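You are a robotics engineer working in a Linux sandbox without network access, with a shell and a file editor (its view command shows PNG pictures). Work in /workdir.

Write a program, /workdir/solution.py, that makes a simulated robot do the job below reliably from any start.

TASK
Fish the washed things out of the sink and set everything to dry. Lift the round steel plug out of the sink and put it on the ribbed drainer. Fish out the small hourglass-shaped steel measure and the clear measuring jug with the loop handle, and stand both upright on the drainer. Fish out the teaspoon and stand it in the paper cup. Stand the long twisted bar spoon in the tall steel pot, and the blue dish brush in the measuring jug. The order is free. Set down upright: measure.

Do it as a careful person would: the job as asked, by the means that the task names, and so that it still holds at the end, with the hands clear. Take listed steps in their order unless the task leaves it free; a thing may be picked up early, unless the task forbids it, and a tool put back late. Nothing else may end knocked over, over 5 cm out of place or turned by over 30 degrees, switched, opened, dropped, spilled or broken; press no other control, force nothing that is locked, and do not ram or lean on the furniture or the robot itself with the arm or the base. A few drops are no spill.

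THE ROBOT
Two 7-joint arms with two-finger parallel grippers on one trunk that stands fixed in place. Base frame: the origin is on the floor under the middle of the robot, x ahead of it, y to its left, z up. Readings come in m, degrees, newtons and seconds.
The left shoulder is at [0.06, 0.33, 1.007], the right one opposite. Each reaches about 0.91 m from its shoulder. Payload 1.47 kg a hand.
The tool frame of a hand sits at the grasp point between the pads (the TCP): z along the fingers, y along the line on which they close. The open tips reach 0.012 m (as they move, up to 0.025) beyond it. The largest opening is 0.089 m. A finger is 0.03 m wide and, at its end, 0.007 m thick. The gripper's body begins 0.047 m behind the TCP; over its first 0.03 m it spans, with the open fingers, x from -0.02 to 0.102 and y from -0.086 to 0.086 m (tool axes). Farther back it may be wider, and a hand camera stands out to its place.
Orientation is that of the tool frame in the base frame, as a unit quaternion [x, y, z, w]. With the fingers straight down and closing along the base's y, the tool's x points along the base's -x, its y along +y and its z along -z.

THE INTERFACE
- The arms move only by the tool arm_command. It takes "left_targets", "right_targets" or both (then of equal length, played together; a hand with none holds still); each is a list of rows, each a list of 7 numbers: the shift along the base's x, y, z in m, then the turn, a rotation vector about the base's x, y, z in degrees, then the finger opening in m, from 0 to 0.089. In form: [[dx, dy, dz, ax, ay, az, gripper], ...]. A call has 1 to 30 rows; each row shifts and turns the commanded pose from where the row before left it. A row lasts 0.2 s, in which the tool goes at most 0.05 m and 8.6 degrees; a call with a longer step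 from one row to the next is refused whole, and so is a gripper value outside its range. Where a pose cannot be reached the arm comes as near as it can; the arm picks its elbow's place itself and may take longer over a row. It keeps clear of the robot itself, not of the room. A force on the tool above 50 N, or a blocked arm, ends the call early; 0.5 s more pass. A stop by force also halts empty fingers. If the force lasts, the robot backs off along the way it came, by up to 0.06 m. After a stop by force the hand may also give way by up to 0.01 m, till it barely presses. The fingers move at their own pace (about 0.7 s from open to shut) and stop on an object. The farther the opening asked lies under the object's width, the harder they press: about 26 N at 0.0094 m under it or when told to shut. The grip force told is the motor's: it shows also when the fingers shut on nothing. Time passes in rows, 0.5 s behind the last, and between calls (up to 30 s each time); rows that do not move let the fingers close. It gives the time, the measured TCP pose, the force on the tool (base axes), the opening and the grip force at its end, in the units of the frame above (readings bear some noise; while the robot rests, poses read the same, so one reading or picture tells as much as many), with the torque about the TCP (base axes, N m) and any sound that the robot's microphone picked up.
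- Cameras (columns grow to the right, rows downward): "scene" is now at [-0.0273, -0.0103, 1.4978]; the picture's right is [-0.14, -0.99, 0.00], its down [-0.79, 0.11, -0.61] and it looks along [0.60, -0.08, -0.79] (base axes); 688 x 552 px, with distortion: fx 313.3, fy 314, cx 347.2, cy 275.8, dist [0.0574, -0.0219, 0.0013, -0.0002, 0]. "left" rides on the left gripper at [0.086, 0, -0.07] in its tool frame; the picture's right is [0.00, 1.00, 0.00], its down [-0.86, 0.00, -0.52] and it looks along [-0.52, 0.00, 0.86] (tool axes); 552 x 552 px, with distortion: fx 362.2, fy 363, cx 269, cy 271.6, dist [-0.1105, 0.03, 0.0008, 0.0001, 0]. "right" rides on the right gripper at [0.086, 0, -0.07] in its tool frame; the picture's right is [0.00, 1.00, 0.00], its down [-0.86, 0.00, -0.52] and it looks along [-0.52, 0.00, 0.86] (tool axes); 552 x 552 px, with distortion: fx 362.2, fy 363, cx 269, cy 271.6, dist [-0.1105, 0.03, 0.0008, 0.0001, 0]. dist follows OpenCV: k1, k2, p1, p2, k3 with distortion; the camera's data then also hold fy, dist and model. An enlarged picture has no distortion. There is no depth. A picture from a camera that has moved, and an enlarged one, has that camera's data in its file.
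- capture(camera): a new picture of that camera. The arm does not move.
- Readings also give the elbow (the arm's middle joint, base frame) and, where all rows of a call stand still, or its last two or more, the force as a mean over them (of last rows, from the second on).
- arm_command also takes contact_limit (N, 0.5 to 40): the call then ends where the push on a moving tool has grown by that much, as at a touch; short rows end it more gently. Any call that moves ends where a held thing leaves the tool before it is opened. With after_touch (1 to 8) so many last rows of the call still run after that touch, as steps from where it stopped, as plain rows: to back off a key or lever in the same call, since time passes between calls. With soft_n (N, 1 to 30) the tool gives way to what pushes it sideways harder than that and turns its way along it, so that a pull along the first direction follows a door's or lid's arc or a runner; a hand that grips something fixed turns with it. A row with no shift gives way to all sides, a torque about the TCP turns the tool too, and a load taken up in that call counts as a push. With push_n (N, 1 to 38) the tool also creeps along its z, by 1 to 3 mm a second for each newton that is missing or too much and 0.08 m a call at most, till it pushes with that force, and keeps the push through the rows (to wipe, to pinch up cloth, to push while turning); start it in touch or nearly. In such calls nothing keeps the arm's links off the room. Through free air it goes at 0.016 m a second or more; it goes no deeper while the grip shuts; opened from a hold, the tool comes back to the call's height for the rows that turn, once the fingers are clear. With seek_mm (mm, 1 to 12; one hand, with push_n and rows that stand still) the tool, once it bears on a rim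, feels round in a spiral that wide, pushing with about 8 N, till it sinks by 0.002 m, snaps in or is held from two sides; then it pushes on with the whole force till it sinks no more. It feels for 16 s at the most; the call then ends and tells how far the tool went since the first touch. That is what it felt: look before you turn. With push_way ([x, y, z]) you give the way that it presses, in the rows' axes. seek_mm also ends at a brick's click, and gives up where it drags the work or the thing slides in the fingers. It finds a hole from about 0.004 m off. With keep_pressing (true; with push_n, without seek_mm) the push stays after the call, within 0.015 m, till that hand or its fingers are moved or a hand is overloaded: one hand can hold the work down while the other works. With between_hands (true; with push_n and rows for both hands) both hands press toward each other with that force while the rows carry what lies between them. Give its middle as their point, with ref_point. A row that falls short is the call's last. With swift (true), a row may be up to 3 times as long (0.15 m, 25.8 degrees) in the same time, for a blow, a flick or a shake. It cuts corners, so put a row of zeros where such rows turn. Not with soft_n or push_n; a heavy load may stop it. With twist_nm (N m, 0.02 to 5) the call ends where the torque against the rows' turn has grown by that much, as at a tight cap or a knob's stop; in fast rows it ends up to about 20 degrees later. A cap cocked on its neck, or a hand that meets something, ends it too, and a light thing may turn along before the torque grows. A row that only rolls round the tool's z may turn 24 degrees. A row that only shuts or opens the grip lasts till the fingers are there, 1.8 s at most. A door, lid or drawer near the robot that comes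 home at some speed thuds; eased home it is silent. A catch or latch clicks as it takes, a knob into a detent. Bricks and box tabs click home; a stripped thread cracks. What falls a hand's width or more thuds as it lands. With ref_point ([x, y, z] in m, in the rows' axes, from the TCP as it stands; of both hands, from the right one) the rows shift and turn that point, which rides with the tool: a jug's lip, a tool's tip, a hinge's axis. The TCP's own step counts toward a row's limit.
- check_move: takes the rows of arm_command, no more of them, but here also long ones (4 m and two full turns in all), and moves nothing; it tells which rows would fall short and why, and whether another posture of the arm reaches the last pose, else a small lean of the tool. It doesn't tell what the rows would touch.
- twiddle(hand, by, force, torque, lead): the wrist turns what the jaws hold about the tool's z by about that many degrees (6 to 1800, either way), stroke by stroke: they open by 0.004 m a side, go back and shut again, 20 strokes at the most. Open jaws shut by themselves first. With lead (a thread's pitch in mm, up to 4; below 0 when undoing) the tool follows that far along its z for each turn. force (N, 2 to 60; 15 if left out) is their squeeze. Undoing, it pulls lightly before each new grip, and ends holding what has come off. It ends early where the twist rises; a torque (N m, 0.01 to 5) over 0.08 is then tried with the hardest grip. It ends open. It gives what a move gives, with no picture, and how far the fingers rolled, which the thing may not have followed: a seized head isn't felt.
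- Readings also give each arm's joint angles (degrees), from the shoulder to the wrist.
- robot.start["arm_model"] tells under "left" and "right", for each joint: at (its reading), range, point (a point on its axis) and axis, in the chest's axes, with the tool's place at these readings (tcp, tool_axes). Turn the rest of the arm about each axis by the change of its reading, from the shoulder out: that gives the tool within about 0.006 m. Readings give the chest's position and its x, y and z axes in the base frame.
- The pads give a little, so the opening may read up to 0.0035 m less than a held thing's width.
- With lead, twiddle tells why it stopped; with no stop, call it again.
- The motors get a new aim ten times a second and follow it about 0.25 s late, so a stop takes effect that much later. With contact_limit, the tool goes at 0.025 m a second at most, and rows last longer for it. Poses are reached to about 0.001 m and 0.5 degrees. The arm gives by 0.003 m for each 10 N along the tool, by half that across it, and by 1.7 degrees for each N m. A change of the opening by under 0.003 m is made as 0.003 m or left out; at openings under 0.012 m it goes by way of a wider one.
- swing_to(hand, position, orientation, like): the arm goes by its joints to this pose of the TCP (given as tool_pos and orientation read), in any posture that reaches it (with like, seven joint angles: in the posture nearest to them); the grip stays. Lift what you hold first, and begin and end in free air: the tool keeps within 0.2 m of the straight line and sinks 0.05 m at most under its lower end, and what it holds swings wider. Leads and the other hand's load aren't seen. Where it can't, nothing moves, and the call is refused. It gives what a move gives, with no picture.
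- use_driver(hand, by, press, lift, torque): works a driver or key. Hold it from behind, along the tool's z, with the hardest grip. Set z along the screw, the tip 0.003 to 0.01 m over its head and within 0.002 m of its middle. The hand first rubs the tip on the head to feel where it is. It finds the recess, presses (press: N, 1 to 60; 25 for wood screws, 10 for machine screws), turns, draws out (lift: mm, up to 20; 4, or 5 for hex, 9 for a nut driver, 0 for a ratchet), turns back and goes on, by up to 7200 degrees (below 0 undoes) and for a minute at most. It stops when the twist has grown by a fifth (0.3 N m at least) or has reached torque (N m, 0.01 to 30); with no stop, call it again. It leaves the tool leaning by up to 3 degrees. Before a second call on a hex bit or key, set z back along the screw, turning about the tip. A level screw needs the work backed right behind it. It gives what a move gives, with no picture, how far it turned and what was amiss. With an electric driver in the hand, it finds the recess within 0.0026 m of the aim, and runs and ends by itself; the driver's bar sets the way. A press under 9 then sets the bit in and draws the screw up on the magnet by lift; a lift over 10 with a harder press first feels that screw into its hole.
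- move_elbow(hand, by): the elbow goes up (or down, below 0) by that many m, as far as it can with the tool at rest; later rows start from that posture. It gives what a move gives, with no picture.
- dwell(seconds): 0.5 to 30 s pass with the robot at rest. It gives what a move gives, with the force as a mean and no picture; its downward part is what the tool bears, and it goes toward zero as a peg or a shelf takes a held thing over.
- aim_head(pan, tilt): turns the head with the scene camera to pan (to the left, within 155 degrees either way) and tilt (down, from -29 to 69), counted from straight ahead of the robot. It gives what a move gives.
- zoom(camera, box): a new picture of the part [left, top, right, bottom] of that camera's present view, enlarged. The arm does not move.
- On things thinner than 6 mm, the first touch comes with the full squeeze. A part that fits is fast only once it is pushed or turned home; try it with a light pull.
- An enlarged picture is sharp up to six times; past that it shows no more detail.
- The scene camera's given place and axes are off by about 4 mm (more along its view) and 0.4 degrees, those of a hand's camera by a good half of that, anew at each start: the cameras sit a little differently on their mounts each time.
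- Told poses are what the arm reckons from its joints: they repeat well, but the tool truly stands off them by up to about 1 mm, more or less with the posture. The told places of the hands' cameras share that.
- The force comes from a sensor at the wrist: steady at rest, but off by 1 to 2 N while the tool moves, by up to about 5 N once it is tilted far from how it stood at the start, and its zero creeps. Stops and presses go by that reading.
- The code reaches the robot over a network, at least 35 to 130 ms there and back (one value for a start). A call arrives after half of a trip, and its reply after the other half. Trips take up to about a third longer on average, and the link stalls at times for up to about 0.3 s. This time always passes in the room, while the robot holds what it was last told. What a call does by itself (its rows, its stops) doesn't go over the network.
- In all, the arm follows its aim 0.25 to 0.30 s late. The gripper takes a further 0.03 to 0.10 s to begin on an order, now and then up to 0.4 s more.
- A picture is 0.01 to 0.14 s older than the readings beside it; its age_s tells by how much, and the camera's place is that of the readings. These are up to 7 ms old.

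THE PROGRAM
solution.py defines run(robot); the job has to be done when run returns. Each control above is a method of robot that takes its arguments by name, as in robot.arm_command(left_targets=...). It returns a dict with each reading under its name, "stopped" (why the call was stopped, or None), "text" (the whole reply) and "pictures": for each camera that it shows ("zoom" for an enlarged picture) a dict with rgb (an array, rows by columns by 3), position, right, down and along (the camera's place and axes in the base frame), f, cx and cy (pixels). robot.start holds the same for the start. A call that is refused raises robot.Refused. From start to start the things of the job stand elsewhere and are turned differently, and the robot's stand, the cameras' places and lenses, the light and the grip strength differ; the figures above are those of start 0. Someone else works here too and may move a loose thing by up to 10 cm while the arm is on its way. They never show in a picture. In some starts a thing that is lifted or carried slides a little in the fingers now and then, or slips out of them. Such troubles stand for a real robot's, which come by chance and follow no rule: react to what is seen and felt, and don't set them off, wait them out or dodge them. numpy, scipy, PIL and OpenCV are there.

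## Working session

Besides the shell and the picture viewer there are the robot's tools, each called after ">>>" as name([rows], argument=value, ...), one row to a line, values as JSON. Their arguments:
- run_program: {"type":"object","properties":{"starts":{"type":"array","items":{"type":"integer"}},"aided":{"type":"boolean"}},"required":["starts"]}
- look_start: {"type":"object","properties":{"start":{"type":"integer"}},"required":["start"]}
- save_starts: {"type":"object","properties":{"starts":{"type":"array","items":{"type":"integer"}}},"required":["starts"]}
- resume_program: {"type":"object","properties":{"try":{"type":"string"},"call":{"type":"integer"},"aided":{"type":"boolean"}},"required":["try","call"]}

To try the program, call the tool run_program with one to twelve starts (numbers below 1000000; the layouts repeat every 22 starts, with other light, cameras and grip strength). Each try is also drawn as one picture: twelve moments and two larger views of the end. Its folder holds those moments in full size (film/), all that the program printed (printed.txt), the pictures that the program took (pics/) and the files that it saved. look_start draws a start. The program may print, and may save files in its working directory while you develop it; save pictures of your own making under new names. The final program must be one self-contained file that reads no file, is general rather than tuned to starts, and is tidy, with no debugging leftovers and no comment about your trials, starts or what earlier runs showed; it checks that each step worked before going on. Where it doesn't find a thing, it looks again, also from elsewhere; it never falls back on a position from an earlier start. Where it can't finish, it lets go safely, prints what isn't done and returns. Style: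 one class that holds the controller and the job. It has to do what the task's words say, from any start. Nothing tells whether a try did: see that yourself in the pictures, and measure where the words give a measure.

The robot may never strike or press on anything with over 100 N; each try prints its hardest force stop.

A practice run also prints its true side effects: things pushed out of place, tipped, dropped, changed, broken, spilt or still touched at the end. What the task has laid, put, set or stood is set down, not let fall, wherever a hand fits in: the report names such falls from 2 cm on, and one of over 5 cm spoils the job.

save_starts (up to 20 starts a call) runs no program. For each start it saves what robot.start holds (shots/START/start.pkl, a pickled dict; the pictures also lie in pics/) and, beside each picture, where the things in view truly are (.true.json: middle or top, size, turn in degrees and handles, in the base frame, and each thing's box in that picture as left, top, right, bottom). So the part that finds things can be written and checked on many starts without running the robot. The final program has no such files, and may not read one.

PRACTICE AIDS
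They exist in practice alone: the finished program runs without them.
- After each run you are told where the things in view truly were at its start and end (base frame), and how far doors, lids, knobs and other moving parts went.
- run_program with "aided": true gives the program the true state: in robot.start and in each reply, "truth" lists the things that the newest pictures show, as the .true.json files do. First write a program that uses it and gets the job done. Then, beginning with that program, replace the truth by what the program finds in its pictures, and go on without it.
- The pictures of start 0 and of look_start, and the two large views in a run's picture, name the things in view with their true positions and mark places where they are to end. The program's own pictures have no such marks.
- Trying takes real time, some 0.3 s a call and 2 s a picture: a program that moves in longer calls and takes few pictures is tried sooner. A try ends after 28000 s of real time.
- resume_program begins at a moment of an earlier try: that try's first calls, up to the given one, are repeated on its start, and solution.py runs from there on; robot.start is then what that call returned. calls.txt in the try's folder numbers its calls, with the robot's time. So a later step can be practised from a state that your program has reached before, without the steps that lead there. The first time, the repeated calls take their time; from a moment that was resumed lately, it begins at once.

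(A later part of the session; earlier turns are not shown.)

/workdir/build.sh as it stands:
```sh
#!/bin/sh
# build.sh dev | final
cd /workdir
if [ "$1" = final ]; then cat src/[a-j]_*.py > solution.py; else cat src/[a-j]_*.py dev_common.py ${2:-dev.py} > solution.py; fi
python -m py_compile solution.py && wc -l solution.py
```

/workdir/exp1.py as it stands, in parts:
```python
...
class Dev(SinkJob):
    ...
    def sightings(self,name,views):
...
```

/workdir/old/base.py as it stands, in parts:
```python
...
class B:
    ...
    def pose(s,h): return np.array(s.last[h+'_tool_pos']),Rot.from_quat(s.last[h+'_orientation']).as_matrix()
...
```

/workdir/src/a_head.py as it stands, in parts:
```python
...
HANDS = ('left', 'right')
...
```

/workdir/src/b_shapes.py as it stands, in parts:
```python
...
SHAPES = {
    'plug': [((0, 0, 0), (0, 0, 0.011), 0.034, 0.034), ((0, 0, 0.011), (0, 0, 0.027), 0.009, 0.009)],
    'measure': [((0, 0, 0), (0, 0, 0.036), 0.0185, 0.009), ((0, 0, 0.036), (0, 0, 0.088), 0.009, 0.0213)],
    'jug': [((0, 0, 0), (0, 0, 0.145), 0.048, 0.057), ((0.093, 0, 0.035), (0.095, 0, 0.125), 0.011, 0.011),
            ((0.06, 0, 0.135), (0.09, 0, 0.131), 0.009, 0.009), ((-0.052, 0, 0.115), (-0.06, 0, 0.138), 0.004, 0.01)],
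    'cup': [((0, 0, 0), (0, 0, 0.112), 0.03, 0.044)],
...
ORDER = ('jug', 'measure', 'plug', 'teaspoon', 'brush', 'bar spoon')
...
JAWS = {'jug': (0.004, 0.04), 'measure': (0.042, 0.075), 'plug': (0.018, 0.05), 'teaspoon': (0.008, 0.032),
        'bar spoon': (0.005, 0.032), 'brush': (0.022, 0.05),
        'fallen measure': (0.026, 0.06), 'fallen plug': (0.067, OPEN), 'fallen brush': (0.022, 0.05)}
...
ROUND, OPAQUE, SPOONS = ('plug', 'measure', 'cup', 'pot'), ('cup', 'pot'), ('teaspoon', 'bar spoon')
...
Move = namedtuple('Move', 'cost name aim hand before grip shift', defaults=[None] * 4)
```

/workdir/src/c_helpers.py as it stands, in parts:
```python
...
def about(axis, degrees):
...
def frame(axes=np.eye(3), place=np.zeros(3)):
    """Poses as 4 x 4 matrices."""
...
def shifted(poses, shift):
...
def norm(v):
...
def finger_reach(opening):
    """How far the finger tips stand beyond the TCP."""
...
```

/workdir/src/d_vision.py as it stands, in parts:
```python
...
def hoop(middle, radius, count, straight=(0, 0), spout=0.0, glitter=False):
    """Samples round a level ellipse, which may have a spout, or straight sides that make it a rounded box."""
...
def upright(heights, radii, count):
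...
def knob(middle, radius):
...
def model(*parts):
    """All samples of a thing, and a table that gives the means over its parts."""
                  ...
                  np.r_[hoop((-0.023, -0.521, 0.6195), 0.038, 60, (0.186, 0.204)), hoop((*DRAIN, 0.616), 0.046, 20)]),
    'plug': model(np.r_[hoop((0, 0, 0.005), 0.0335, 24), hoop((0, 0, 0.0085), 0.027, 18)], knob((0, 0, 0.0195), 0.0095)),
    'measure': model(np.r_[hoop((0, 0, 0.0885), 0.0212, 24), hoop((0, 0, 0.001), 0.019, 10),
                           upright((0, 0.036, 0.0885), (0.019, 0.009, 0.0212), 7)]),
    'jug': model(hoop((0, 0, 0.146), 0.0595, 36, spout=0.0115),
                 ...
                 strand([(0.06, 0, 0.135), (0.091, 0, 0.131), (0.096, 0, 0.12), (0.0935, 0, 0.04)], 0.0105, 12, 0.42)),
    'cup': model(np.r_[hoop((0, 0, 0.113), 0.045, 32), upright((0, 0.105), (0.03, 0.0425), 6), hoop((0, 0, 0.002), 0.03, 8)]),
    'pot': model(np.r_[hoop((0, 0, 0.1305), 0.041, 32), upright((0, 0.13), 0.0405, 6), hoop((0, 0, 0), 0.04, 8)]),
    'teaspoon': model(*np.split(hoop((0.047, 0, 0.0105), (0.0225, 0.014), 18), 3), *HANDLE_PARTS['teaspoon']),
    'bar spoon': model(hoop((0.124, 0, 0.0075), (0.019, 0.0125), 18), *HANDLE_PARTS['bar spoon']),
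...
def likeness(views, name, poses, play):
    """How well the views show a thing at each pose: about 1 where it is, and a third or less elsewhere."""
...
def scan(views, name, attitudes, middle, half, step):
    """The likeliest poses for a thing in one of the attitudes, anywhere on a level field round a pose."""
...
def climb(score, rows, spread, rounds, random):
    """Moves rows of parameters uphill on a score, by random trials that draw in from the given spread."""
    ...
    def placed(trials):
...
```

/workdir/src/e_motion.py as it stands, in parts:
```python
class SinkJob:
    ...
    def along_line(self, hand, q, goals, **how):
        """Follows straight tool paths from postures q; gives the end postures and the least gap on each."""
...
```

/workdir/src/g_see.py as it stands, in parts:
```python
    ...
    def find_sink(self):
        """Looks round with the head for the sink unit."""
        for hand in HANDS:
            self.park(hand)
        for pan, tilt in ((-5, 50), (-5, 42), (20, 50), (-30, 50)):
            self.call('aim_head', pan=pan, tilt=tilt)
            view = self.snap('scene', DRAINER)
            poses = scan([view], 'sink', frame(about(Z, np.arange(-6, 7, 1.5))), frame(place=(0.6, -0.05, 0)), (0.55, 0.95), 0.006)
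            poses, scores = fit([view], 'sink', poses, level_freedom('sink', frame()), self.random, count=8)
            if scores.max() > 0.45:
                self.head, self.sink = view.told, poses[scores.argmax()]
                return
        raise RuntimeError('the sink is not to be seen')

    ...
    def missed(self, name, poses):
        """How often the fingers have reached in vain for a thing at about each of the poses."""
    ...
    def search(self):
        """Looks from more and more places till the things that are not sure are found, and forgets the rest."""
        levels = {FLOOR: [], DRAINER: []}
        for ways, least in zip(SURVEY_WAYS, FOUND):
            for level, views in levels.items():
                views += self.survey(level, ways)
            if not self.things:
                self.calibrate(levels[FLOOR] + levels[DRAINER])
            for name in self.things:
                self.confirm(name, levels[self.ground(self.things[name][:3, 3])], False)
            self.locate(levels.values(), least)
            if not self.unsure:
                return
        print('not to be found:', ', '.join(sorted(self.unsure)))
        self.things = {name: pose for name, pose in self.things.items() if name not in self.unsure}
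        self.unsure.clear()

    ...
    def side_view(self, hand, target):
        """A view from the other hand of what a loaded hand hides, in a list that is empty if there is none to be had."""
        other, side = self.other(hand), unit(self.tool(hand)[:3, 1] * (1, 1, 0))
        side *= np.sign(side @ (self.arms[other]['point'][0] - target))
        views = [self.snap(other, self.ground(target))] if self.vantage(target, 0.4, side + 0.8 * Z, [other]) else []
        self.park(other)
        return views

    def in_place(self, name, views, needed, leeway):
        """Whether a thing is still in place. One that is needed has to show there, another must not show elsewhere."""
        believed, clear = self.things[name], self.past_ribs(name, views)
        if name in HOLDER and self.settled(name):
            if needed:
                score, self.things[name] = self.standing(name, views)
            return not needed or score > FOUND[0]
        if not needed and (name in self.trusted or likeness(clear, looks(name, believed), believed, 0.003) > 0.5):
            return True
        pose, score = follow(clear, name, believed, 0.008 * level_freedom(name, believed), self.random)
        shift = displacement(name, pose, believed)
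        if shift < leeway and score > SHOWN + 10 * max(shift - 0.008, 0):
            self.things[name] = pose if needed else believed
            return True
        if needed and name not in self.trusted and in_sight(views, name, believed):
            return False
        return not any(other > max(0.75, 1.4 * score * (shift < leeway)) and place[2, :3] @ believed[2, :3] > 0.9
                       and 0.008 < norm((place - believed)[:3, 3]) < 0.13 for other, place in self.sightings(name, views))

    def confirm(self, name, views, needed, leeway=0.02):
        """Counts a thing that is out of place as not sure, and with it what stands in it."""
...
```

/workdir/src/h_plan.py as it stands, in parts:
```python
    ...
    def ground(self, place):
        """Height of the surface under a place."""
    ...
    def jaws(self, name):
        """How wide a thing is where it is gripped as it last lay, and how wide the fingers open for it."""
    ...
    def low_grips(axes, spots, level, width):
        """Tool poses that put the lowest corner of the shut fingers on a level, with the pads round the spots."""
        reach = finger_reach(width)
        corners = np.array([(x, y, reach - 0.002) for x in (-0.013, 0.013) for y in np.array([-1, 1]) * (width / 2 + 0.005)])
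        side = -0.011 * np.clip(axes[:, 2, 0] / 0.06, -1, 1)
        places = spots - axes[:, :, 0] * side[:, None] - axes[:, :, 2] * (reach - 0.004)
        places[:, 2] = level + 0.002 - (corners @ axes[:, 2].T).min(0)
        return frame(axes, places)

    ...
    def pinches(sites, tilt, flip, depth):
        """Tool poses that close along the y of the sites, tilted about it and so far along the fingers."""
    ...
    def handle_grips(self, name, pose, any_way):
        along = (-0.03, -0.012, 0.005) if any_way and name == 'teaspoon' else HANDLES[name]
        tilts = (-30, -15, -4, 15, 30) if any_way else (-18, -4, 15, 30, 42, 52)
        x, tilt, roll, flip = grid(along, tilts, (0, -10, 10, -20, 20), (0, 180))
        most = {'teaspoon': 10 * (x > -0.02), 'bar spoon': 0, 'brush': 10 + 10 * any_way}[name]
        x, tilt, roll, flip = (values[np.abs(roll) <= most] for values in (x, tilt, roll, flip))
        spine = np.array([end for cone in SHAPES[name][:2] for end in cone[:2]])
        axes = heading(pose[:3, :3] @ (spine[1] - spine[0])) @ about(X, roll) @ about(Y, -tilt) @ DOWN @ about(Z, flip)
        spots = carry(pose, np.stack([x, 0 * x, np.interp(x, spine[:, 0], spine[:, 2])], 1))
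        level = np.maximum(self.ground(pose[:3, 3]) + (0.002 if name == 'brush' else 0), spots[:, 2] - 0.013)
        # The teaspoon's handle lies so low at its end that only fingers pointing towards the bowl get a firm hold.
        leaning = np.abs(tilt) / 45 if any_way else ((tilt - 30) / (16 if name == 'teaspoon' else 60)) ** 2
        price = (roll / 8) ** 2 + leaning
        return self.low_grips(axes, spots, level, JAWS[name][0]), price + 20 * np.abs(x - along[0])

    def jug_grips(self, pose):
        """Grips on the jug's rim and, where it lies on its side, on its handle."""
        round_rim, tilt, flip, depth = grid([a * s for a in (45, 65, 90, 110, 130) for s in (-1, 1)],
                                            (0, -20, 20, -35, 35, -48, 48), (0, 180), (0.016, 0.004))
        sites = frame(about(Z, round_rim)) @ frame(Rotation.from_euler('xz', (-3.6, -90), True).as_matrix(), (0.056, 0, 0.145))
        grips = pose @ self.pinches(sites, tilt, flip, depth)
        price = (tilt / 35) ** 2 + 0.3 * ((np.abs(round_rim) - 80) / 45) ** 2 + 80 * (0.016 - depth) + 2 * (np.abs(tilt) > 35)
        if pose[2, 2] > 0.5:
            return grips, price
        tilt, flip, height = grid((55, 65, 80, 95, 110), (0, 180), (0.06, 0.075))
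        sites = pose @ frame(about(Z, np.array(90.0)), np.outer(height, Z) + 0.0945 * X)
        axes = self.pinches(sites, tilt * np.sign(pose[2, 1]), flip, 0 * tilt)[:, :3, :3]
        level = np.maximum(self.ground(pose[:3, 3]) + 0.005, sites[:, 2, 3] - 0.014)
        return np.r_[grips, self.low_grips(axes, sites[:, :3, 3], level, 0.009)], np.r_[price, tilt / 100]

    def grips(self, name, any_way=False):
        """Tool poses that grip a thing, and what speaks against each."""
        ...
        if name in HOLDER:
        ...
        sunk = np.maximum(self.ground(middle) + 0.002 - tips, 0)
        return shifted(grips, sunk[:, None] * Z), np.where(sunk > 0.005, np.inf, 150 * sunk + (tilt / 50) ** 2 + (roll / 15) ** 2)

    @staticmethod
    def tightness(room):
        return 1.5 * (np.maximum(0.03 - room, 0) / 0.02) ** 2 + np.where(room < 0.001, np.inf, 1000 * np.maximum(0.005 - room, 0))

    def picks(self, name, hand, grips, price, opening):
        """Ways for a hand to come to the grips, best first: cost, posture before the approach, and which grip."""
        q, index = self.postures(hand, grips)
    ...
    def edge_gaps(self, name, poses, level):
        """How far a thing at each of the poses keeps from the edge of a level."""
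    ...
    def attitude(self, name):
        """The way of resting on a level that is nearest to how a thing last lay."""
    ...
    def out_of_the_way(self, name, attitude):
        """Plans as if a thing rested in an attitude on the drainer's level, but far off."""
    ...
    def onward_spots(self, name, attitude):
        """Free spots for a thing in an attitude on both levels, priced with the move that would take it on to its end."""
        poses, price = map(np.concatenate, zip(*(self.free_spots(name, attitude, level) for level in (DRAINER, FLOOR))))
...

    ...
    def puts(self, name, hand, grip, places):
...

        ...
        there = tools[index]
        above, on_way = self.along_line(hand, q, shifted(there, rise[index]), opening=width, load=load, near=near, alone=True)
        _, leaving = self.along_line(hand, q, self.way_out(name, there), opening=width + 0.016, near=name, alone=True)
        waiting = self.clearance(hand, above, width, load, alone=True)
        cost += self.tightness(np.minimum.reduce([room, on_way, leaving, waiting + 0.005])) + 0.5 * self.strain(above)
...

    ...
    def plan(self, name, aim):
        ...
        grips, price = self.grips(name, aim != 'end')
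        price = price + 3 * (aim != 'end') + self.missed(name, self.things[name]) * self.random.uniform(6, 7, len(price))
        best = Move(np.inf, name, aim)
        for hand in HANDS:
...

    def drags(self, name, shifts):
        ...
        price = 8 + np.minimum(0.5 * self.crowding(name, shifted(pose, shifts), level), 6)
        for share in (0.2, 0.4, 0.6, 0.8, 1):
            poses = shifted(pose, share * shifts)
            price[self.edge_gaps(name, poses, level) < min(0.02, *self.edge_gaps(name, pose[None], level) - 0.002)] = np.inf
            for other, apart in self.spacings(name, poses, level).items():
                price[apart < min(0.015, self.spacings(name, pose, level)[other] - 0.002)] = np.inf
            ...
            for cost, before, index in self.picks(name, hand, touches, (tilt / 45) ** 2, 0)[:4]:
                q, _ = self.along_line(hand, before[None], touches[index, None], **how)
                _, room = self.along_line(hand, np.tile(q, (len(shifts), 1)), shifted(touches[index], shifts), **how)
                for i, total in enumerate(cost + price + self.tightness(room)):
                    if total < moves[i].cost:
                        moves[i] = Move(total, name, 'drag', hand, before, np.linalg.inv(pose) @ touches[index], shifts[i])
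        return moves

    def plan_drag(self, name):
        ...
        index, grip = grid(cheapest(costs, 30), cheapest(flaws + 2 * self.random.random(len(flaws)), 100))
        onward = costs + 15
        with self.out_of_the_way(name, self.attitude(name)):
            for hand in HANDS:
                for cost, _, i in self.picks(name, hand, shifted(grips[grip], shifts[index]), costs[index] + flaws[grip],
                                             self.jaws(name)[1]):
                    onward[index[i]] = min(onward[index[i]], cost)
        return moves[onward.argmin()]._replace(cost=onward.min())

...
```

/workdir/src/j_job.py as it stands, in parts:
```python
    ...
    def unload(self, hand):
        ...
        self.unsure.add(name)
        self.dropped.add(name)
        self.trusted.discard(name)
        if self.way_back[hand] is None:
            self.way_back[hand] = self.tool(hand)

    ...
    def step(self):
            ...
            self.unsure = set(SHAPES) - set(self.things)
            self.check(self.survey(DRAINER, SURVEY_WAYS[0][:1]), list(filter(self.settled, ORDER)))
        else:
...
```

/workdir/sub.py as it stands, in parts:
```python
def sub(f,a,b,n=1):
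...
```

```bash
cd /workdir && sed -n 250,290p src/d_vision.py; sed -n 1,50p src/e_motion.py; ls
```

```text
    rows = np.zeros((len(poses), len(basis)))
    for play in (0.003, 0.0012):
        rows = climb(lambda trials: likeness(views, name, placed(trials), play), rows, 0.9 * play, 1 + len(basis), random)
    poses = placed(rows[:, None])[:, 0]
    return poses, likeness(views, name, poses, 0.0012)


def displacement(name, poses, pose):
    """How far the parts of a thing at the poses lie from where they do at one pose."""
    ends = np.array([end for cone in SHAPES[name] for end in cone[:2]], float)
    return norm(carry(poses, ends) - carry(pose, ends)).max(-1)


def level_freedom(name, pose):
    """How a thing can be told to shift and turn on a level: a round one that stands has no heading."""
    return np.array([1, 1, 0, 0, 0, name not in ROUND or abs(pose[2, 2]) < 0.95])


def follow(views, name, believed, spread, random, pivot=None):
    """Fits a thing round where it is believed to be, and leaves that place only for a clearly better one."""
    hinge = frame(place=believed[:3, 3]) if pivot is None else pivot
    starts = hinge @ nudge(random.normal(0, spread, (2000, 6)) * levers(name)) @ np.linalg.inv(hinge) @ believed
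    fits = [fit(views, looks(name, believed), some, spread, random, hinge, 12) for some in (believed[None], starts)]
    poses, scores = map(np.concatenate, zip(*fits))
    away, turned = displacement(name, poses, believed), norm(gap(believed, poses)[1])
    best = np.argmax(scores * (0.7 + 0.3 * np.exp(-(away / 0.005) ** 2)) * np.exp(-(away / 0.045) ** 2 - turned ** 2))
    return poses[best], scores[best]


def overlap(name, pose, other, theirs):
    """Whether two things at these poses would reach into each other."""
    relative = np.linalg.inv(theirs) @ pose
    return min(cone_distance(carry(relative, BALLS[name][:, :3]), SHAPES[other]).min(),
               cone_distance(carry(np.linalg.inv(relative), BALLS[other][:, :3]), SHAPES[name]).min()) < -0.003


class SinkJob:
    """The controller of the robot and the job that it does. A step that goes wrong raises RuntimeError."""

    def __init__(self, robot):
        self.robot = robot
        self.state = robot.start
        self.random = np.random.default_rng(1)
        self.arms = {hand: self.arm_model(hand) for hand in HANDS}
        self.opening = {hand: OPEN for hand in HANDS}
        self.load = {hand: None for hand in HANDS}
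        self.way_back = {hand: None for hand in HANDS}
        self.mounts = {camera: frame() for camera in CAMERAS}
        self.head = self.sink = self.move = None
        self.looked_over, self.stalls = False, 0
        self.things, self.unsure, self.trusted, self.dropped = {}, set(SHAPES), set(), set()
        self.misses = {name: [] for name in SHAPES}
        self.tries, self.laid_aside = Counter(), Counter()

    # ---------------------------------------------------------------- readings

    def call(self, control, **arguments):
        try:
            reply = getattr(self.robot, control)(**arguments)
        except self.robot.Refused as refusal:
            raise RuntimeError(f'{control} was refused: {refusal}') from refusal
        self.state = {**self.state, **reply}
        return reply

    def joints(self, hand):
        return np.radians(self.state[hand + '_joint angles'])

    def tool(self, hand):
        return frame(Rotation.from_quat(self.state[hand + '_orientation']).as_matrix(), self.state[hand + '_tool_pos'])

    def width(self, hand):
        return self.state[hand + '_grip_width']

    def short_of(self, hand, goal):
        return norm((goal - self.tool(hand))[:3, 3])

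    def held(self):
        return next((load[0] for load in self.load.values() if load), None)

    # -------------------------------------------------------------- kinematics

    def arm_model(self, hand):
        """Joint axes, tool pose and covering balls of an arm with all joints at zero."""
        told = self.state['arm_model'][hand]
__pycache__
build.sh
chaos.py
dev.py
dev_base.py
dev_common.py
draw.py
drop.py
ds.py
e10.py
e11.py
e7.py
e9.py
exp1.py
fallen.py
handle_fit.py
jugtest.py
lst.py
mfit.py
mont.py
off_fall.py
off_plan.py
off_state.py
old
per.py
pics
restfit.py
runs
shots
solution.py
src
stand.py
stand_cases.pkl
start0
sub.py
v
vis.py
```

```bash
cd /workdir && ls runs | tail -30; grep -v "pic \|sight \|follow " runs/021*start82*/log.txt | tail -70; cat sub.py
```

```text
020_start59
020_start60
020_start61
020_start62
020_start63
020_start64
020_start65
020_start66
020_start67
020_start68
020_start69
020_start70
021_start71
021_start72
021_start73
021_start74
021_start75
021_start76
021_start77
021_start78
021_start79
021_start80
021_start82
021_start88
022_start68
022_start70
022_start72
022_start73
022_start75
022_start76
 361.0     swing right 2.9s to [ 0.284 -0.486  1.328]
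 364.4     swing left 1.8s to [0.508 0.323 1.265]
 366.3     swing left 1.9s to [0.508 0.117 1.267]
 366.3       standing teaspoon n3 s 0.47 err [200 494 339] tilt 59/18
 366.3    locate teaspoon [0 0 0] tilt 0/18  
 366.3 == plan teaspoon stopover right 11.0 9s real 896
 381.1     swing left 14.8s to [0.283 0.487 1.328]
 386.4     swing right 3.9s to [ 0.498 -0.316  0.733]
 393.3     stop arm_command stopped in row 8 (right hand): the force on the tool changed by as much as was asked; the commanded pose now lies on the row's line, as far along as the tool got None [[0.0, -0.1, 0.4], [-0.7, 0.0, 0.5]]
 393.3    short [0.7 0.3 0.2] w 0.0315
 393.3    reached [0.7 0.3 0.2] tool tilt 15
 394.7    width teaspoon 0.0076 27.2
 396.5 == put teaspoon
 405.4     swing right 8.9s to [ 0.626 -0.186  0.706]
 405.4    width teaspoon 0.0023 24.2
 412.3     stop arm_command stopped in row 9 (right hand): the force on the tool changed by as much as was asked; the commanded pose now lies on the row's line, as far along as the tool got None [[0.3, -0.2, 0.4], [-0.7, 0.2, 0.3]]
 412.3    short [0.4 0.  0.7] w 0.0023
 415.9 !! setback put teaspoon : not where expected: teaspoon
 415.9    tools [array([0.283, 0.486, 1.328]), array([ 0.642, -0.194,  0.73 ])] [0.0885, 0.0258] None
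 420.7 == search {'teaspoon'}
 425.4     swing right 4.7s to [ 0.284 -0.486  1.328]
 430.7     swing right 2.7s to [ 0.616 -0.219  1.012]
 432.4     swing right 1.7s to [ 0.595 -0.417  1.005]
 435.2     swing right 2.8s to [ 0.283 -0.486  1.328]
 437.1     swing left 1.9s to [0.508 0.323 1.266]
 438.9     swing left 1.8s to [0.508 0.117 1.266]
 438.9       standing teaspoon n3 s 0.47 err [ 38 371 335] tilt 109/18
 438.9    locate teaspoon [-1  0  0] tilt 0/18  
 438.9 == plan teaspoon end right 5.9 1s real 1082
 445.7     swing left 6.8s to [0.282 0.487 1.328]
 452.7     swing right 4.8s to [ 0.606 -0.177  0.732]
 455.3 !! setback reach teaspoon : not where expected: teaspoon
 455.3    tools [array([0.283, 0.486, 1.328]), array([ 0.618, -0.178,  0.679])] [0.0885, 0.0319] None
 462.0 == search {'teaspoon'}
 467.1     swing right 5.1s to [ 0.284 -0.486  1.328]
 472.4     swing right 2.9s to [ 0.616 -0.219  1.012]
 474.0     swing right 1.6s to [ 0.595 -0.417  1.004]
 476.2     swing right 2.2s to [ 0.283 -0.486  1.328]
 478.1     swing left 1.9s to [0.508 0.324 1.266]
 480.0     swing left 1.9s to [0.508 0.117 1.266]
 480.0       standing teaspoon n3 s 0.44 err [ 38 377 334] tilt 117/18
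 480.0    locate teaspoon [-1  0  0] tilt 0/18  
 480.0 == plan teaspoon end right 5.9 1s real 1182
 487.8     swing left 7.8s to [0.283 0.486 1.328]
 493.4     swing right 4.2s to [ 0.606 -0.176  0.732]
 499.9     stop arm_command stopped in row 8 (right hand): the force on the tool changed by as much as was asked; the commanded pose now lies on the row's line, as far along as the tool got None [[0.2, 0.2, 0.2], [-0.5, 0.3, 0.4]]
 499.9    short [-0.7 -0.   0.5] w 0.0315
 499.9    reached [-0.7 -0.   0.5] tool tilt 15
 501.3    width teaspoon 0.0084 28.1
 503.2 == put teaspoon
 511.6 !! setback put teaspoon : the right arm stopped: stopped (right hand): the held thing left the tool; the commanded pose is now the measured one
 511.6    tools [array([0.284, 0.486, 1.328]), array([0.732, 0.158, 1.173])] [0.0885, 0.0] None
 513.1    width teaspoon 0.0 22.5
 514.0 == search {'teaspoon'}
 517.9     swing right 3.9s to [ 0.283 -0.486  1.327]
 523.2     swing right 2.7s to [ 0.616 -0.219  1.012]
 524.9     swing right 1.7s to [ 0.595 -0.417  1.005]
 527.1     swing right 2.2s to [ 0.283 -0.486  1.328]
 529.8     swing left 2.7s to [0.508 0.324 1.266]
 529.8 !! MOVED cup in search [0.724, 0.167, 0.951] -10.0 0 -> [0.757, 0.229, 0.932] -13.0 83
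 531.5     swing left 1.7s to [0.508 0.118 1.267]
 531.5       standing teaspoon n3 s 0.86 err [ -89 -149   68] tilt 76/17
 531.5    locate teaspoon [ -89 -149   68] tilt 76/17 settled 
 538.3     swing left 6.8s to [0.283 0.487 1.329]
 540.2     swing left 1.9s to [0.508 0.323 1.266]
 540.2       standing bar spoon n2 s 0.94 err [ 0 -3  1] tilt 108/62
 540.2       standing brush n2 s 1.18 err [-3  0  1] tilt 63/62
 540.2       standing teaspoon n2 s 1.02 err [ -83 -155   58] tilt 69/17
 544.3     swing left 4.1s to [0.283 0.486 1.328]
 544.3 S mea:er bar:el plu:er jug:sr jug:el bru:el tea:sr S tea:sr S tea:er S tea:er S real 1327
def sub(f,a,b,n=1):
    f='/workdir/src/'+f if '/' not in f else f
    s=open(f).read(); assert s.count(a)>=1,(f,a); assert n==0 or s.count(a)==1,('many',f,a); open(f,'w').write(s.replace(a,b))
def between(f,a,b,new):
    f='/workdir/src/'+f if '/' not in f else f
    s=open(f).read(); i=s.index(a); j=s.index(b,i) if b else len(s); open(f,'w').write(s[:i]+new+s[j:])
A,B,C,V,E,F,G,H,J='a_head.py b_shapes.py c_helpers.py d_vision.py e_motion.py f_look.py g_see.py h_plan.py j_job.py'.split()
```

```bash
cd /workdir && cat > /tmp/ed.py <<'EOF'
import sys; sys.path.insert(0,'/workdir')
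from sub import *
sub(G,"self.confirm(name, levels[self.ground(self.things[name][:3, 3])], False)","self.confirm(name, levels[self.ground(self.things[name][:3, 3])], name in OPAQUE)")
sub(J,"list(filter(self.settled, ORDER)))","list(filter(self.settled, SHAPES)))")
sub(J,"""        self.dropped.add(name)
        self.trusted.discard(name)
""","""        self.dropped.add(name)
        self.trusted.clear()
""")
sub(H,"along = (-0.03, -0.012, 0.005) if any_way","along = (-0.012, -0.03, 0.005) if any_way")
sub(H,"""        leaning = np.abs(tilt) / 45 if any_way else ((tilt - 30) / (16 if name == 'teaspoon' else 60)) ** 2
        price = (roll / 8) ** 2 + leaning
        return self.low_grips(axes, spots, level, JAWS[name][0]), price + 20 * np.abs(x - along[0])
""","""        shallow = (name == 'teaspoon') & (tilt < 0) & (x < 0)
        leaning = np.abs(tilt) / 45 if any_way else ((tilt - 30) / (16 if name == 'teaspoon' else 60)) ** 2
        price = (roll / 8) ** 2 + leaning + 1.5 * shallow + 20 * np.abs(x - along[0])
        return self.low_grips(axes, spots, level, JAWS[name][0]), price
""")
EOF
python /tmp/ed.py; awk 'length>120 {print FILENAME": "FNR": "length}' src/*.py; cat off_plan.py | head -40
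```

```text
src/d_vision.py: 60: 121
src/d_vision.py: 66: 126
src/d_vision.py: 252: 122
src/g_see.py: 47: 131
src/g_see.py: 173: 121
src/g_see.py: 197: 122
src/h_plan.py: 34: 125
src/h_plan.py: 66: 127
src/h_plan.py: 68: 126
src/h_plan.py: 98: 130
src/h_plan.py: 102: 130
src/h_plan.py: 202: 122
src/h_plan.py: 242: 126
src/h_plan.py: 259: 121
src/h_plan.py: 283: 124
src/h_plan.py: 293: 123
src/h_plan.py: 306: 121
import sys,json,pickle,time,glob,os
os.environ['OMP_NUM_THREADS']='1'; os.environ['OPENBLAS_NUM_THREADS']='1'
exec(''.join(open(f).read() for f in sorted(glob.glob('src/[a-j]_*.py')))+open('dev_common.py').read())
np.set_printoptions(precision=3,suppress=True,linewidth=160)
class Fake:
    class Refused(Exception): pass
    def __init__(s,st): s.start=st
def truth(s):
    T={}
    for k in (s,s+22):
        for c in ('scene','left','right'):
            try: truth_poses(json.load(open(f'shots/{k}/pics/000_{c}.true.json'))['things'],T)
            except FileNotFoundError: pass
    for f in glob.glob(f'runs/01[0-4]_start{s}/index.pkl'):
        T={**[d for d in pickle.load(open(f,'rb')) if d['tag'].startswith('survey')][-1]['T'],**T}
    if 'sink' not in T: T['sink']=frame(np.eye(3),{8:(0.631,0.32,0),14:(0.631,0.32,0)}[s])
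    return T
def setup(s):
    j=SinkJob(Fake(pickle.load(open(f'shots/{s}/start.pkl','rb')))); T=truth(s)
    j.sink=T['sink']; j.things={n:T[n] for n in SHAPES if n in T}; j.unsure=set()
    for h in HANDS: j.state[h+'_joint angles']=np.degrees(PARKED)
    return j
def whole(j):
    out=[]
    for k in range(12):
        names=[n for n in ORDER if n in j.things and not j.settled(n) and (n not in HOLDER or j.settled(HOLDER[n]))]
        if not names: break
        t=time.time(); m=j.next_move(names); n=m.name
        if not np.isfinite(m.cost): out.append(f'FAIL {names}'); break
        if m.aim=='drag':
            out.append(f'{n[:4]}:{m.hand[0]} DRAG {m.cost:.1f} {m.shift[:2]}'); j.things[n]=shifted(j.things[n],m.shift); j.laid_aside[n]+=1; continue
        j.move=m; j.load[m.hand]=(n,np.linalg.inv(m.grip))
        try: p,fin=j.choose_put(m.hand)
        except RuntimeError: out.append(f'{n} NOPUT'); continue
        finally: j.load[m.hand]=None
        if fin!=(m.aim=='end'): out.append('SWITCHED')
        W=j.things[n]@m.grip; tilt=np.degrees(np.arccos(np.clip(-W[2,2],-1,1))); tilt2=np.degrees(np.arccos(np.clip(-(p[3]@m.grip)[2,2],-1,1)))
        out.append(f"{n[:4]}:{m.hand[0]}{'' if m.aim=='end' else '*B' if p[3][2,3]<0.8 else '*D'} {m.cost:.1f}/{p[0]:.1f} t{tilt:.0f}>{tilt2:.0f} {time.time()-t:.0f}s")
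        j.things[n]=p[3]
        if m.aim!='end': j.laid_aside[n]+=1
```

```bash
cd /workdir && cat > /tmp/ed.py <<'EOF'
import sys; sys.path.insert(0,'/workdir')
from sub import *
sub(V,"""    'plug': model(np.r_[hoop((0, 0, 0.005), 0.0335, 24), hoop((0, 0, 0.0085), 0.027, 18)], knob((0, 0, 0.0195), 0.0095)),
""","""    'plug': model(np.r_[hoop((0, 0, 0.005), 0.0335, 24), hoop((0, 0, 0.0085), 0.027, 18)],
                  knob((0, 0, 0.0195), 0.0095)),
""")
sub(V,"""    'cup': model(np.r_[hoop((0, 0, 0.113), 0.045, 32), upright((0, 0.105), (0.03, 0.0425), 6), hoop((0, 0, 0.002), 0.03, 8)]),
""","""    'cup': model(np.r_[hoop((0, 0, 0.113), 0.045, 32), upright((0, 0.105), (0.03, 0.0425), 6),
                       hoop((0, 0, 0.002), 0.03, 8)]),
""")
sub(V,"""        rows = climb(lambda trials: likeness(views, name, placed(trials), play), rows, 0.9 * play, 1 + len(basis), random)
""","""        rows = climb(lambda trials: likeness(views, name, placed(trials), play),
                     rows, 0.9 * play, 1 + len(basis), random)
""")
sub(G,"""            poses = scan([view], 'sink', frame(about(Z, np.arange(-6, 7, 1.5))), frame(place=(0.6, -0.05, 0)), (0.55, 0.95), 0.006)
""","""            headings = frame(about(Z, np.arange(-6, 7, 1.5)))
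            poses = scan([view], 'sink', headings, frame(place=(0.6, -0.05, 0)), (0.55, 0.95), 0.006)
""")
sub(G,'''"""A view from the other hand of what a loaded hand hides, in a list that is empty if there is none to be had."""''',
 '''"""A list with a view from the other hand of what a loaded hand hides, if there is one to be had."""''')
sub(G,"""        return not any(other > max(0.75, 1.4 * score * (shift < leeway)) and place[2, :3] @ believed[2, :3] > 0.9
                       and 0.008 < norm((place - believed)[:3, 3]) < 0.13 for other, place in self.sightings(name, views))
""","""        rival = max(0.75, 1.4 * score * (shift < leeway))
        return not any(other > rival and place[2, :3] @ believed[2, :3] > 0.9
                       and 0.008 < norm((place - believed)[:3, 3]) < 0.13
                       for other, place in self.sightings(name, views))
""")
sub(H,"""        reach = finger_reach(width)
        corners = np.array([(x, y, reach - 0.002) for x in (-0.013, 0.013) for y in np.array([-1, 1]) * (width / 2 + 0.005)])
""","""        reach, half = finger_reach(width), width / 2 + 0.005
        corners = np.array([(x, y, reach - 0.002) for x in (-0.013, 0.013) for y in (-half, half)])
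""")
sub(H,"""        sites = frame(about(Z, round_rim)) @ frame(Rotation.from_euler('xz', (-3.6, -90), True).as_matrix(), (0.056, 0, 0.145))
        grips = pose @ self.pinches(sites, tilt, flip, depth)
        price = (tilt / 35) ** 2 + 0.3 * ((np.abs(round_rim) - 80) / 45) ** 2 + 80 * (0.016 - depth) + 2 * (np.abs(tilt) > 35)
""","""        wall = frame(Rotation.from_euler('xz', (-3.6, -90), True).as_matrix(), (0.056, 0, 0.145))
        grips = pose @ self.pinches(frame(about(Z, round_rim)) @ wall, tilt, flip, depth)
        price = (tilt / 35) ** 2 + 2 * (np.abs(tilt) > 35) + 80 * (0.016 - depth)
        price += 0.3 * ((np.abs(round_rim) - 80) / 45) ** 2
""")
sub(H,"""        return shifted(grips, sunk[:, None] * Z), np.where(sunk > 0.005, np.inf, 150 * sunk + (tilt / 50) ** 2 + (roll / 15) ** 2)
""","""        price = np.where(sunk > 0.005, np.inf, 150 * sunk + (tilt / 50) ** 2 + (roll / 15) ** 2)
        return shifted(grips, sunk[:, None] * Z), price
""")
sub(H,"""    def tightness(room):
        return 1.5 * (np.maximum(0.03 - room, 0) / 0.02) ** 2 + np.where(room < 0.001, np.inf, 1000 * np.maximum(0.005 - room, 0))
""","""    def tightness(room):
        \"\"\"What speaks against so little room.\"\"\"
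        price = 1.5 * (np.maximum(0.03 - room, 0) / 0.02) ** 2 + 1000 * np.maximum(0.005 - room, 0)
        return np.where(room < 0.001, np.inf, price)
""")
sub(H,'''"""Free spots for a thing in an attitude on both levels, priced with the move that would take it on to its end."""''',
 '''"""Free spots on both levels for a thing in an attitude, priced with the move on from there to its end."""''')
sub(H,"""        above, on_way = self.along_line(hand, q, shifted(there, rise[index]), opening=width, load=load, near=near, alone=True)
""","""        above, on_way = self.along_line(hand, q, shifted(there, rise[index]), opening=width, load=load,
                                        near=near, alone=True)
""")
sub(H,"""        price = price + 3 * (aim != 'end') + self.missed(name, self.things[name]) * self.random.uniform(6, 7, len(price))
""","""        misses = self.missed(name, self.things[name])
        price = price + 3 * (aim != 'end') + misses * self.random.uniform(6, 7, len(price))
""")
sub(H,"""        for share in (0.2, 0.4, 0.6, 0.8, 1):
            poses = shifted(pose, share * shifts)
            price[self.edge_gaps(name, poses, level) < min(0.02, *self.edge_gaps(name, pose[None], level) - 0.002)] = np.inf
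""","""        from_edge = min(0.02, self.edge_gaps(name, pose[None], level)[0] - 0.002)
        for share in (0.2, 0.4, 0.6, 0.8, 1):
            poses = shifted(pose, share * shifts)
            price[self.edge_gaps(name, poses, level) < from_edge] = np.inf
""")
sub(H,"""                q, _ = self.along_line(hand, before[None], touches[index, None], **how)
                _, room = self.along_line(hand, np.tile(q, (len(shifts), 1)), shifted(touches[index], shifts), **how)
                for i, total in enumerate(cost + price + self.tightness(room)):
                    if total < moves[i].cost:
                        moves[i] = Move(total, name, 'drag', hand, before, np.linalg.inv(pose) @ touches[index], shifts[i])
""","""                touch = touches[index]
                q, _ = self.along_line(hand, before[None], touch[None], **how)
                _, room = self.along_line(hand, np.tile(q, (len(shifts), 1)), shifted(touch, shifts), **how)
                for i, total in enumerate(cost + price + self.tightness(room)):
                    if total < moves[i].cost:
                        moves[i] = Move(total, name, 'drag', hand, before, np.linalg.inv(pose) @ touch, shifts[i])
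""")
sub(H,"""        onward = costs + 15
        with self.out_of_the_way(name, self.attitude(name)):
            for hand in HANDS:
                for cost, _, i in self.picks(name, hand, shifted(grips[grip], shifts[index]), costs[index] + flaws[grip],
                                             self.jaws(name)[1]):
""","""        onward, grips, price = costs + 15, shifted(grips[grip], shifts[index]), costs[index] + flaws[grip]
        with self.out_of_the_way(name, self.attitude(name)):
            for hand in HANDS:
                for cost, _, i in self.picks(name, hand, grips, price, self.jaws(name)[1]):
""")
EOF
python /tmp/ed.py; awk 'length>120 {print FILENAME": "FNR": "length}' src/*.py; ./build.sh final; (python off_plan.py 0 1 2 3 4 5 6 7 8 9 10 > /tmp/p1.txt 2>&1 &) ; python off_plan.py 11 12 13 14 15 16 17 18 19 20 21 > /tmp/p2.txt 2>&1; sleep 20; cat /tmp/p1.txt /tmp/p2.txt
```

```text
1641 solution.py
0 jug:r 1.9/1.3 t20>20 3s | meas:r 1.6/1.4 t15>15 4s | brus:l 2.0/0.1 t11>70 3s | plug:r 4.4/4.4 t0>0 2s | bar :l 1.5/0.4 t18>107 2s | teas:r*B 7.3/3.9 t4>4 17s | teas:r 4.7/3.8 t15>51 2s
1 jug:l 3.3/3.2 t4>4 2s | meas:l 1.3/0.5 t30>30 3s | brus:r 1.3/0.1 t52>60 2s | plug:l 3.0/0.1 t30>30 2s | bar :l 0.0/0.0 t30>37 1s | teas:r DRAG 9.1 [-0.078 -0.078] | teas:r 2.3/2.2 t30>38 1s
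2 jug:l 1.9/1.3 t4>4 6s | meas:l 0.2/0.0 t15>15 7s | plug:l 2.1/1.9 t0>0 5s | teas:r 2.9/2.2 t30>38 2s | brus:l 0.4/0.1 t4>70 1s | bar :r 0.1/0.0 t30>46 1s
3 jug:r 4.2/3.6 t20>20 1s | meas:l 3.1/0.9 t30>30 2s | plug:l 3.9/2.5 t15>15 1s | brus:l 0.2/0.1 t30>36 1s | bar :l 0.4/0.0 t30>46 0s | teas:r*B 10.0/3.5 t31>31 8s | teas:l 3.3/2.2 t30>38 1s
4 jug:r 3.3/3.2 t4>4 1s | plug:l 3.9/0.5 t30>30 2s | brus:l 0.7/0.1 t4>70 3s | bar :l 1.3/0.1 t4>71 2s | meas:r 2.9/0.5 t30>30 1s | teas:r 5.4/4.6 t15>53 1s
5 meas:r 1.0/0.8 t15>15 4s | bar :l 0.2/0.0 t15>52 3s | plug:r 1.2/1.2 t0>0 2s | jug:r*B 6.0/2.9 t4>4 14s | jug:l 2.5/2.4 t4>4 3s | brus:l 0.3/0.1 t30>36 2s | teas:r*B 5.7/2.2 t4>4 23s | teas:r 2.2/2.2 t30>38 1s
6 jug:l 3.1/3.0 t4>4 4s | meas:l 1.8/0.3 t30>30 2s | plug:l 3.4/3.4 t0>0 3s | brus:l 0.2/0.1 t30>36 3s | bar :r 0.9/0.0 t42>52 2s | teas:r*B 5.8/2.3 t4>4 22s | teas:l 2.2/2.2 t30>38 2s
7 plug:l 0.5/0.3 t0>0 6s | teas:r 2.2/2.2 t30>38 4s | bar :r 1.0/0.0 t42>35 3s | jug:r*B 5.2/2.0 t4>4 16s | jug:l 2.1/1.9 t4>4 3s | brus:l 0.2/0.1 t30>36 2s | meas:l 5.1/0.0 t30>30 2s
8 jug:l 2.4/0.4 t35>35 2s | meas:l 1.0/0.8 t15>15 5s | brus:l 0.4/0.1 t4>70 3s | plug:l 4.0/0.3 t30>30 2s | bar :r 0.1/0.1 t30>63 2s | teas:l*D 6.3/2.6 t15>15 20s | teas:l 2.2/2.2 t30>38 2s
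9 jug:r 1.8/1.2 t20>20 2s | meas:r 4.0/0.4 t30>30 1s | plug:r 2.2/2.2 t0>0 4s | teas:r 4.0/2.2 t30>38 2s | brus:l 0.4/0.1 t30>36 3s | bar :r 0.1/0.0 t30>37 1s
10 jug:l 2.0/1.4 t20>20 6s | plug:l 4.9/1.3 t30>30 3s | brus:l 0.7/0.4 t4>108 3s | bar :l 0.1/0.0 t15>52 2s | meas:r 2.5/0.1 t42>42 2s | teas:r*B 6.6/4.4 t4>4 13s | teas:l 4.3/2.2 t30>38 1s
11 meas:l 1.4/0.8 t15>15 2s | bar :r 2.3/0.0 t52>44 3s | plug:l 4.6/0.4 t30>30 2s | jug:r*B 8.8/5.8 t4>4 12s | teas:r*B 6.3/2.3 t4>4 23s | teas:r 2.2/2.2 t30>38 3s | jug:l 4.4/4.3 t4>4 3s | brus:l 0.1/0.1 t30>36 1s
12 meas:r 0.8/0.6 t15>15 5s | plug:l 0.9/0.0 t15>15 2s | teas:r 2.2/2.2 t30>38 4s | bar :r 0.1/0.1 t30>63 2s | jug:r 3.6/3.3 t4>4 2s | brus:l 2.5/1.1 t18>107 1s
13 jug:r 4.2/3.6 t20>20 2s | meas:l 0.2/0.1 t0>0 5s | plug:r 3.6/3.6 t0>0 4s | brus:l 1.7/0.8 t4>105 1s | bar :l 0.0/0.0 t30>37 1s | teas:r*B 8.3/2.8 t30>30 21s | teas:r 2.8/2.5 t30>36 1s
14 jug:l 1.7/0.6 t20>20 2s | meas:l 2.5/0.7 t30>30 4s | plug:r 4.4/4.4 t0>0 2s | brus:l 0.9/0.9 t15>63 1s | bar :l 0.8/0.0 t15>52 1s | teas:r*B 8.4/2.6 t18>18 22s | teas:r 2.6/2.5 t30>42 2s
15 jug:r 3.0/2.3 t20>20 2s | meas:r 2.9/2.7 t15>15 3s | teas:r 4.7/3.8 t15>51 1s | brus:l 0.5/0.3 t42>35 2s | bar :l 0.6/0.0 t42>35 1s | plug:r*B 8.3/5.8 t0>0 13s | plug:l 4.3/0.4 t0>0 1s
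16 meas:r 1.5/1.3 t15>15 4s | bar :l 0.7/0.0 t30>37 3s | plug:r 3.8/3.4 t15>15 2s | jug:r*B 5.9/2.8 t4>4 14s | jug:l 2.2/1.4 t20>20 3s | brus:l 0.4/0.4 t15>51 2s | teas:r*B 9.7/6.0 t15>15 17s | teas:r 5.9/5.0 t15>57 1s
17 jug:r 3.5/2.8 t20>20 2s | meas:r 1.7/0.8 t30>30 2s | plug:r 3.7/3.7 t0>0 4s | brus:l 0.4/0.1 t4>70 1s | bar :l 0.4/0.0 t30>37 1s | teas:r DRAG 9.5 [0.11 0.  ] | teas:r 7.0/3.8 t15>51 1s
18 meas:l 0.3/0.1 t15>15 6s | plug:r 2.8/2.8 t0>0 3s | bar :l 1.6/0.0 t30>37 3s | jug:r 2.8/2.7 t4>4 3s | brus:l 0.4/0.1 t4>70 2s | teas:r DRAG 10.3 [ 0.055 -0.095] | teas:r*B 6.6/3.2 t4>4 24s | teas:r 3.1/3.1 t30>49 1s
19 jug:r 1.4/1.3 t4>4 3s | meas:l 1.5/0.6 t15>15 2s | brus:l 2.0/0.1 t11>70 2s | plug:l 3.3/0.4 t30>30 1s | bar :l 1.1/0.4 t18>91 1s | teas:r*B 6.2/3.5 t4>4 20s | teas:l 3.1/2.2 t30>38 2s
20 jug:r 2.6/2.0 t20>20 2s | meas:l 3.5/0.1 t30>30 2s | plug:r 2.7/2.7 t0>0 3s | brus:l 0.7/0.3 t4>116 2s | bar :l 0.2/0.0 t15>52 2s | teas:r*B 6.1/2.6 t4>4 22s | teas:r 2.6/2.5 t30>42 1s
21 jug:r 3.1/2.9 t4>4 3s | meas:l 0.4/0.3 t15>15 4s | teas:r 3.8/3.1 t30>49 1s | brus:l 0.6/0.1 t4>70 1s | bar :r 1.9/0.0 t52>44 1s | plug:r 2.3/2.3 t0>0 1s
```

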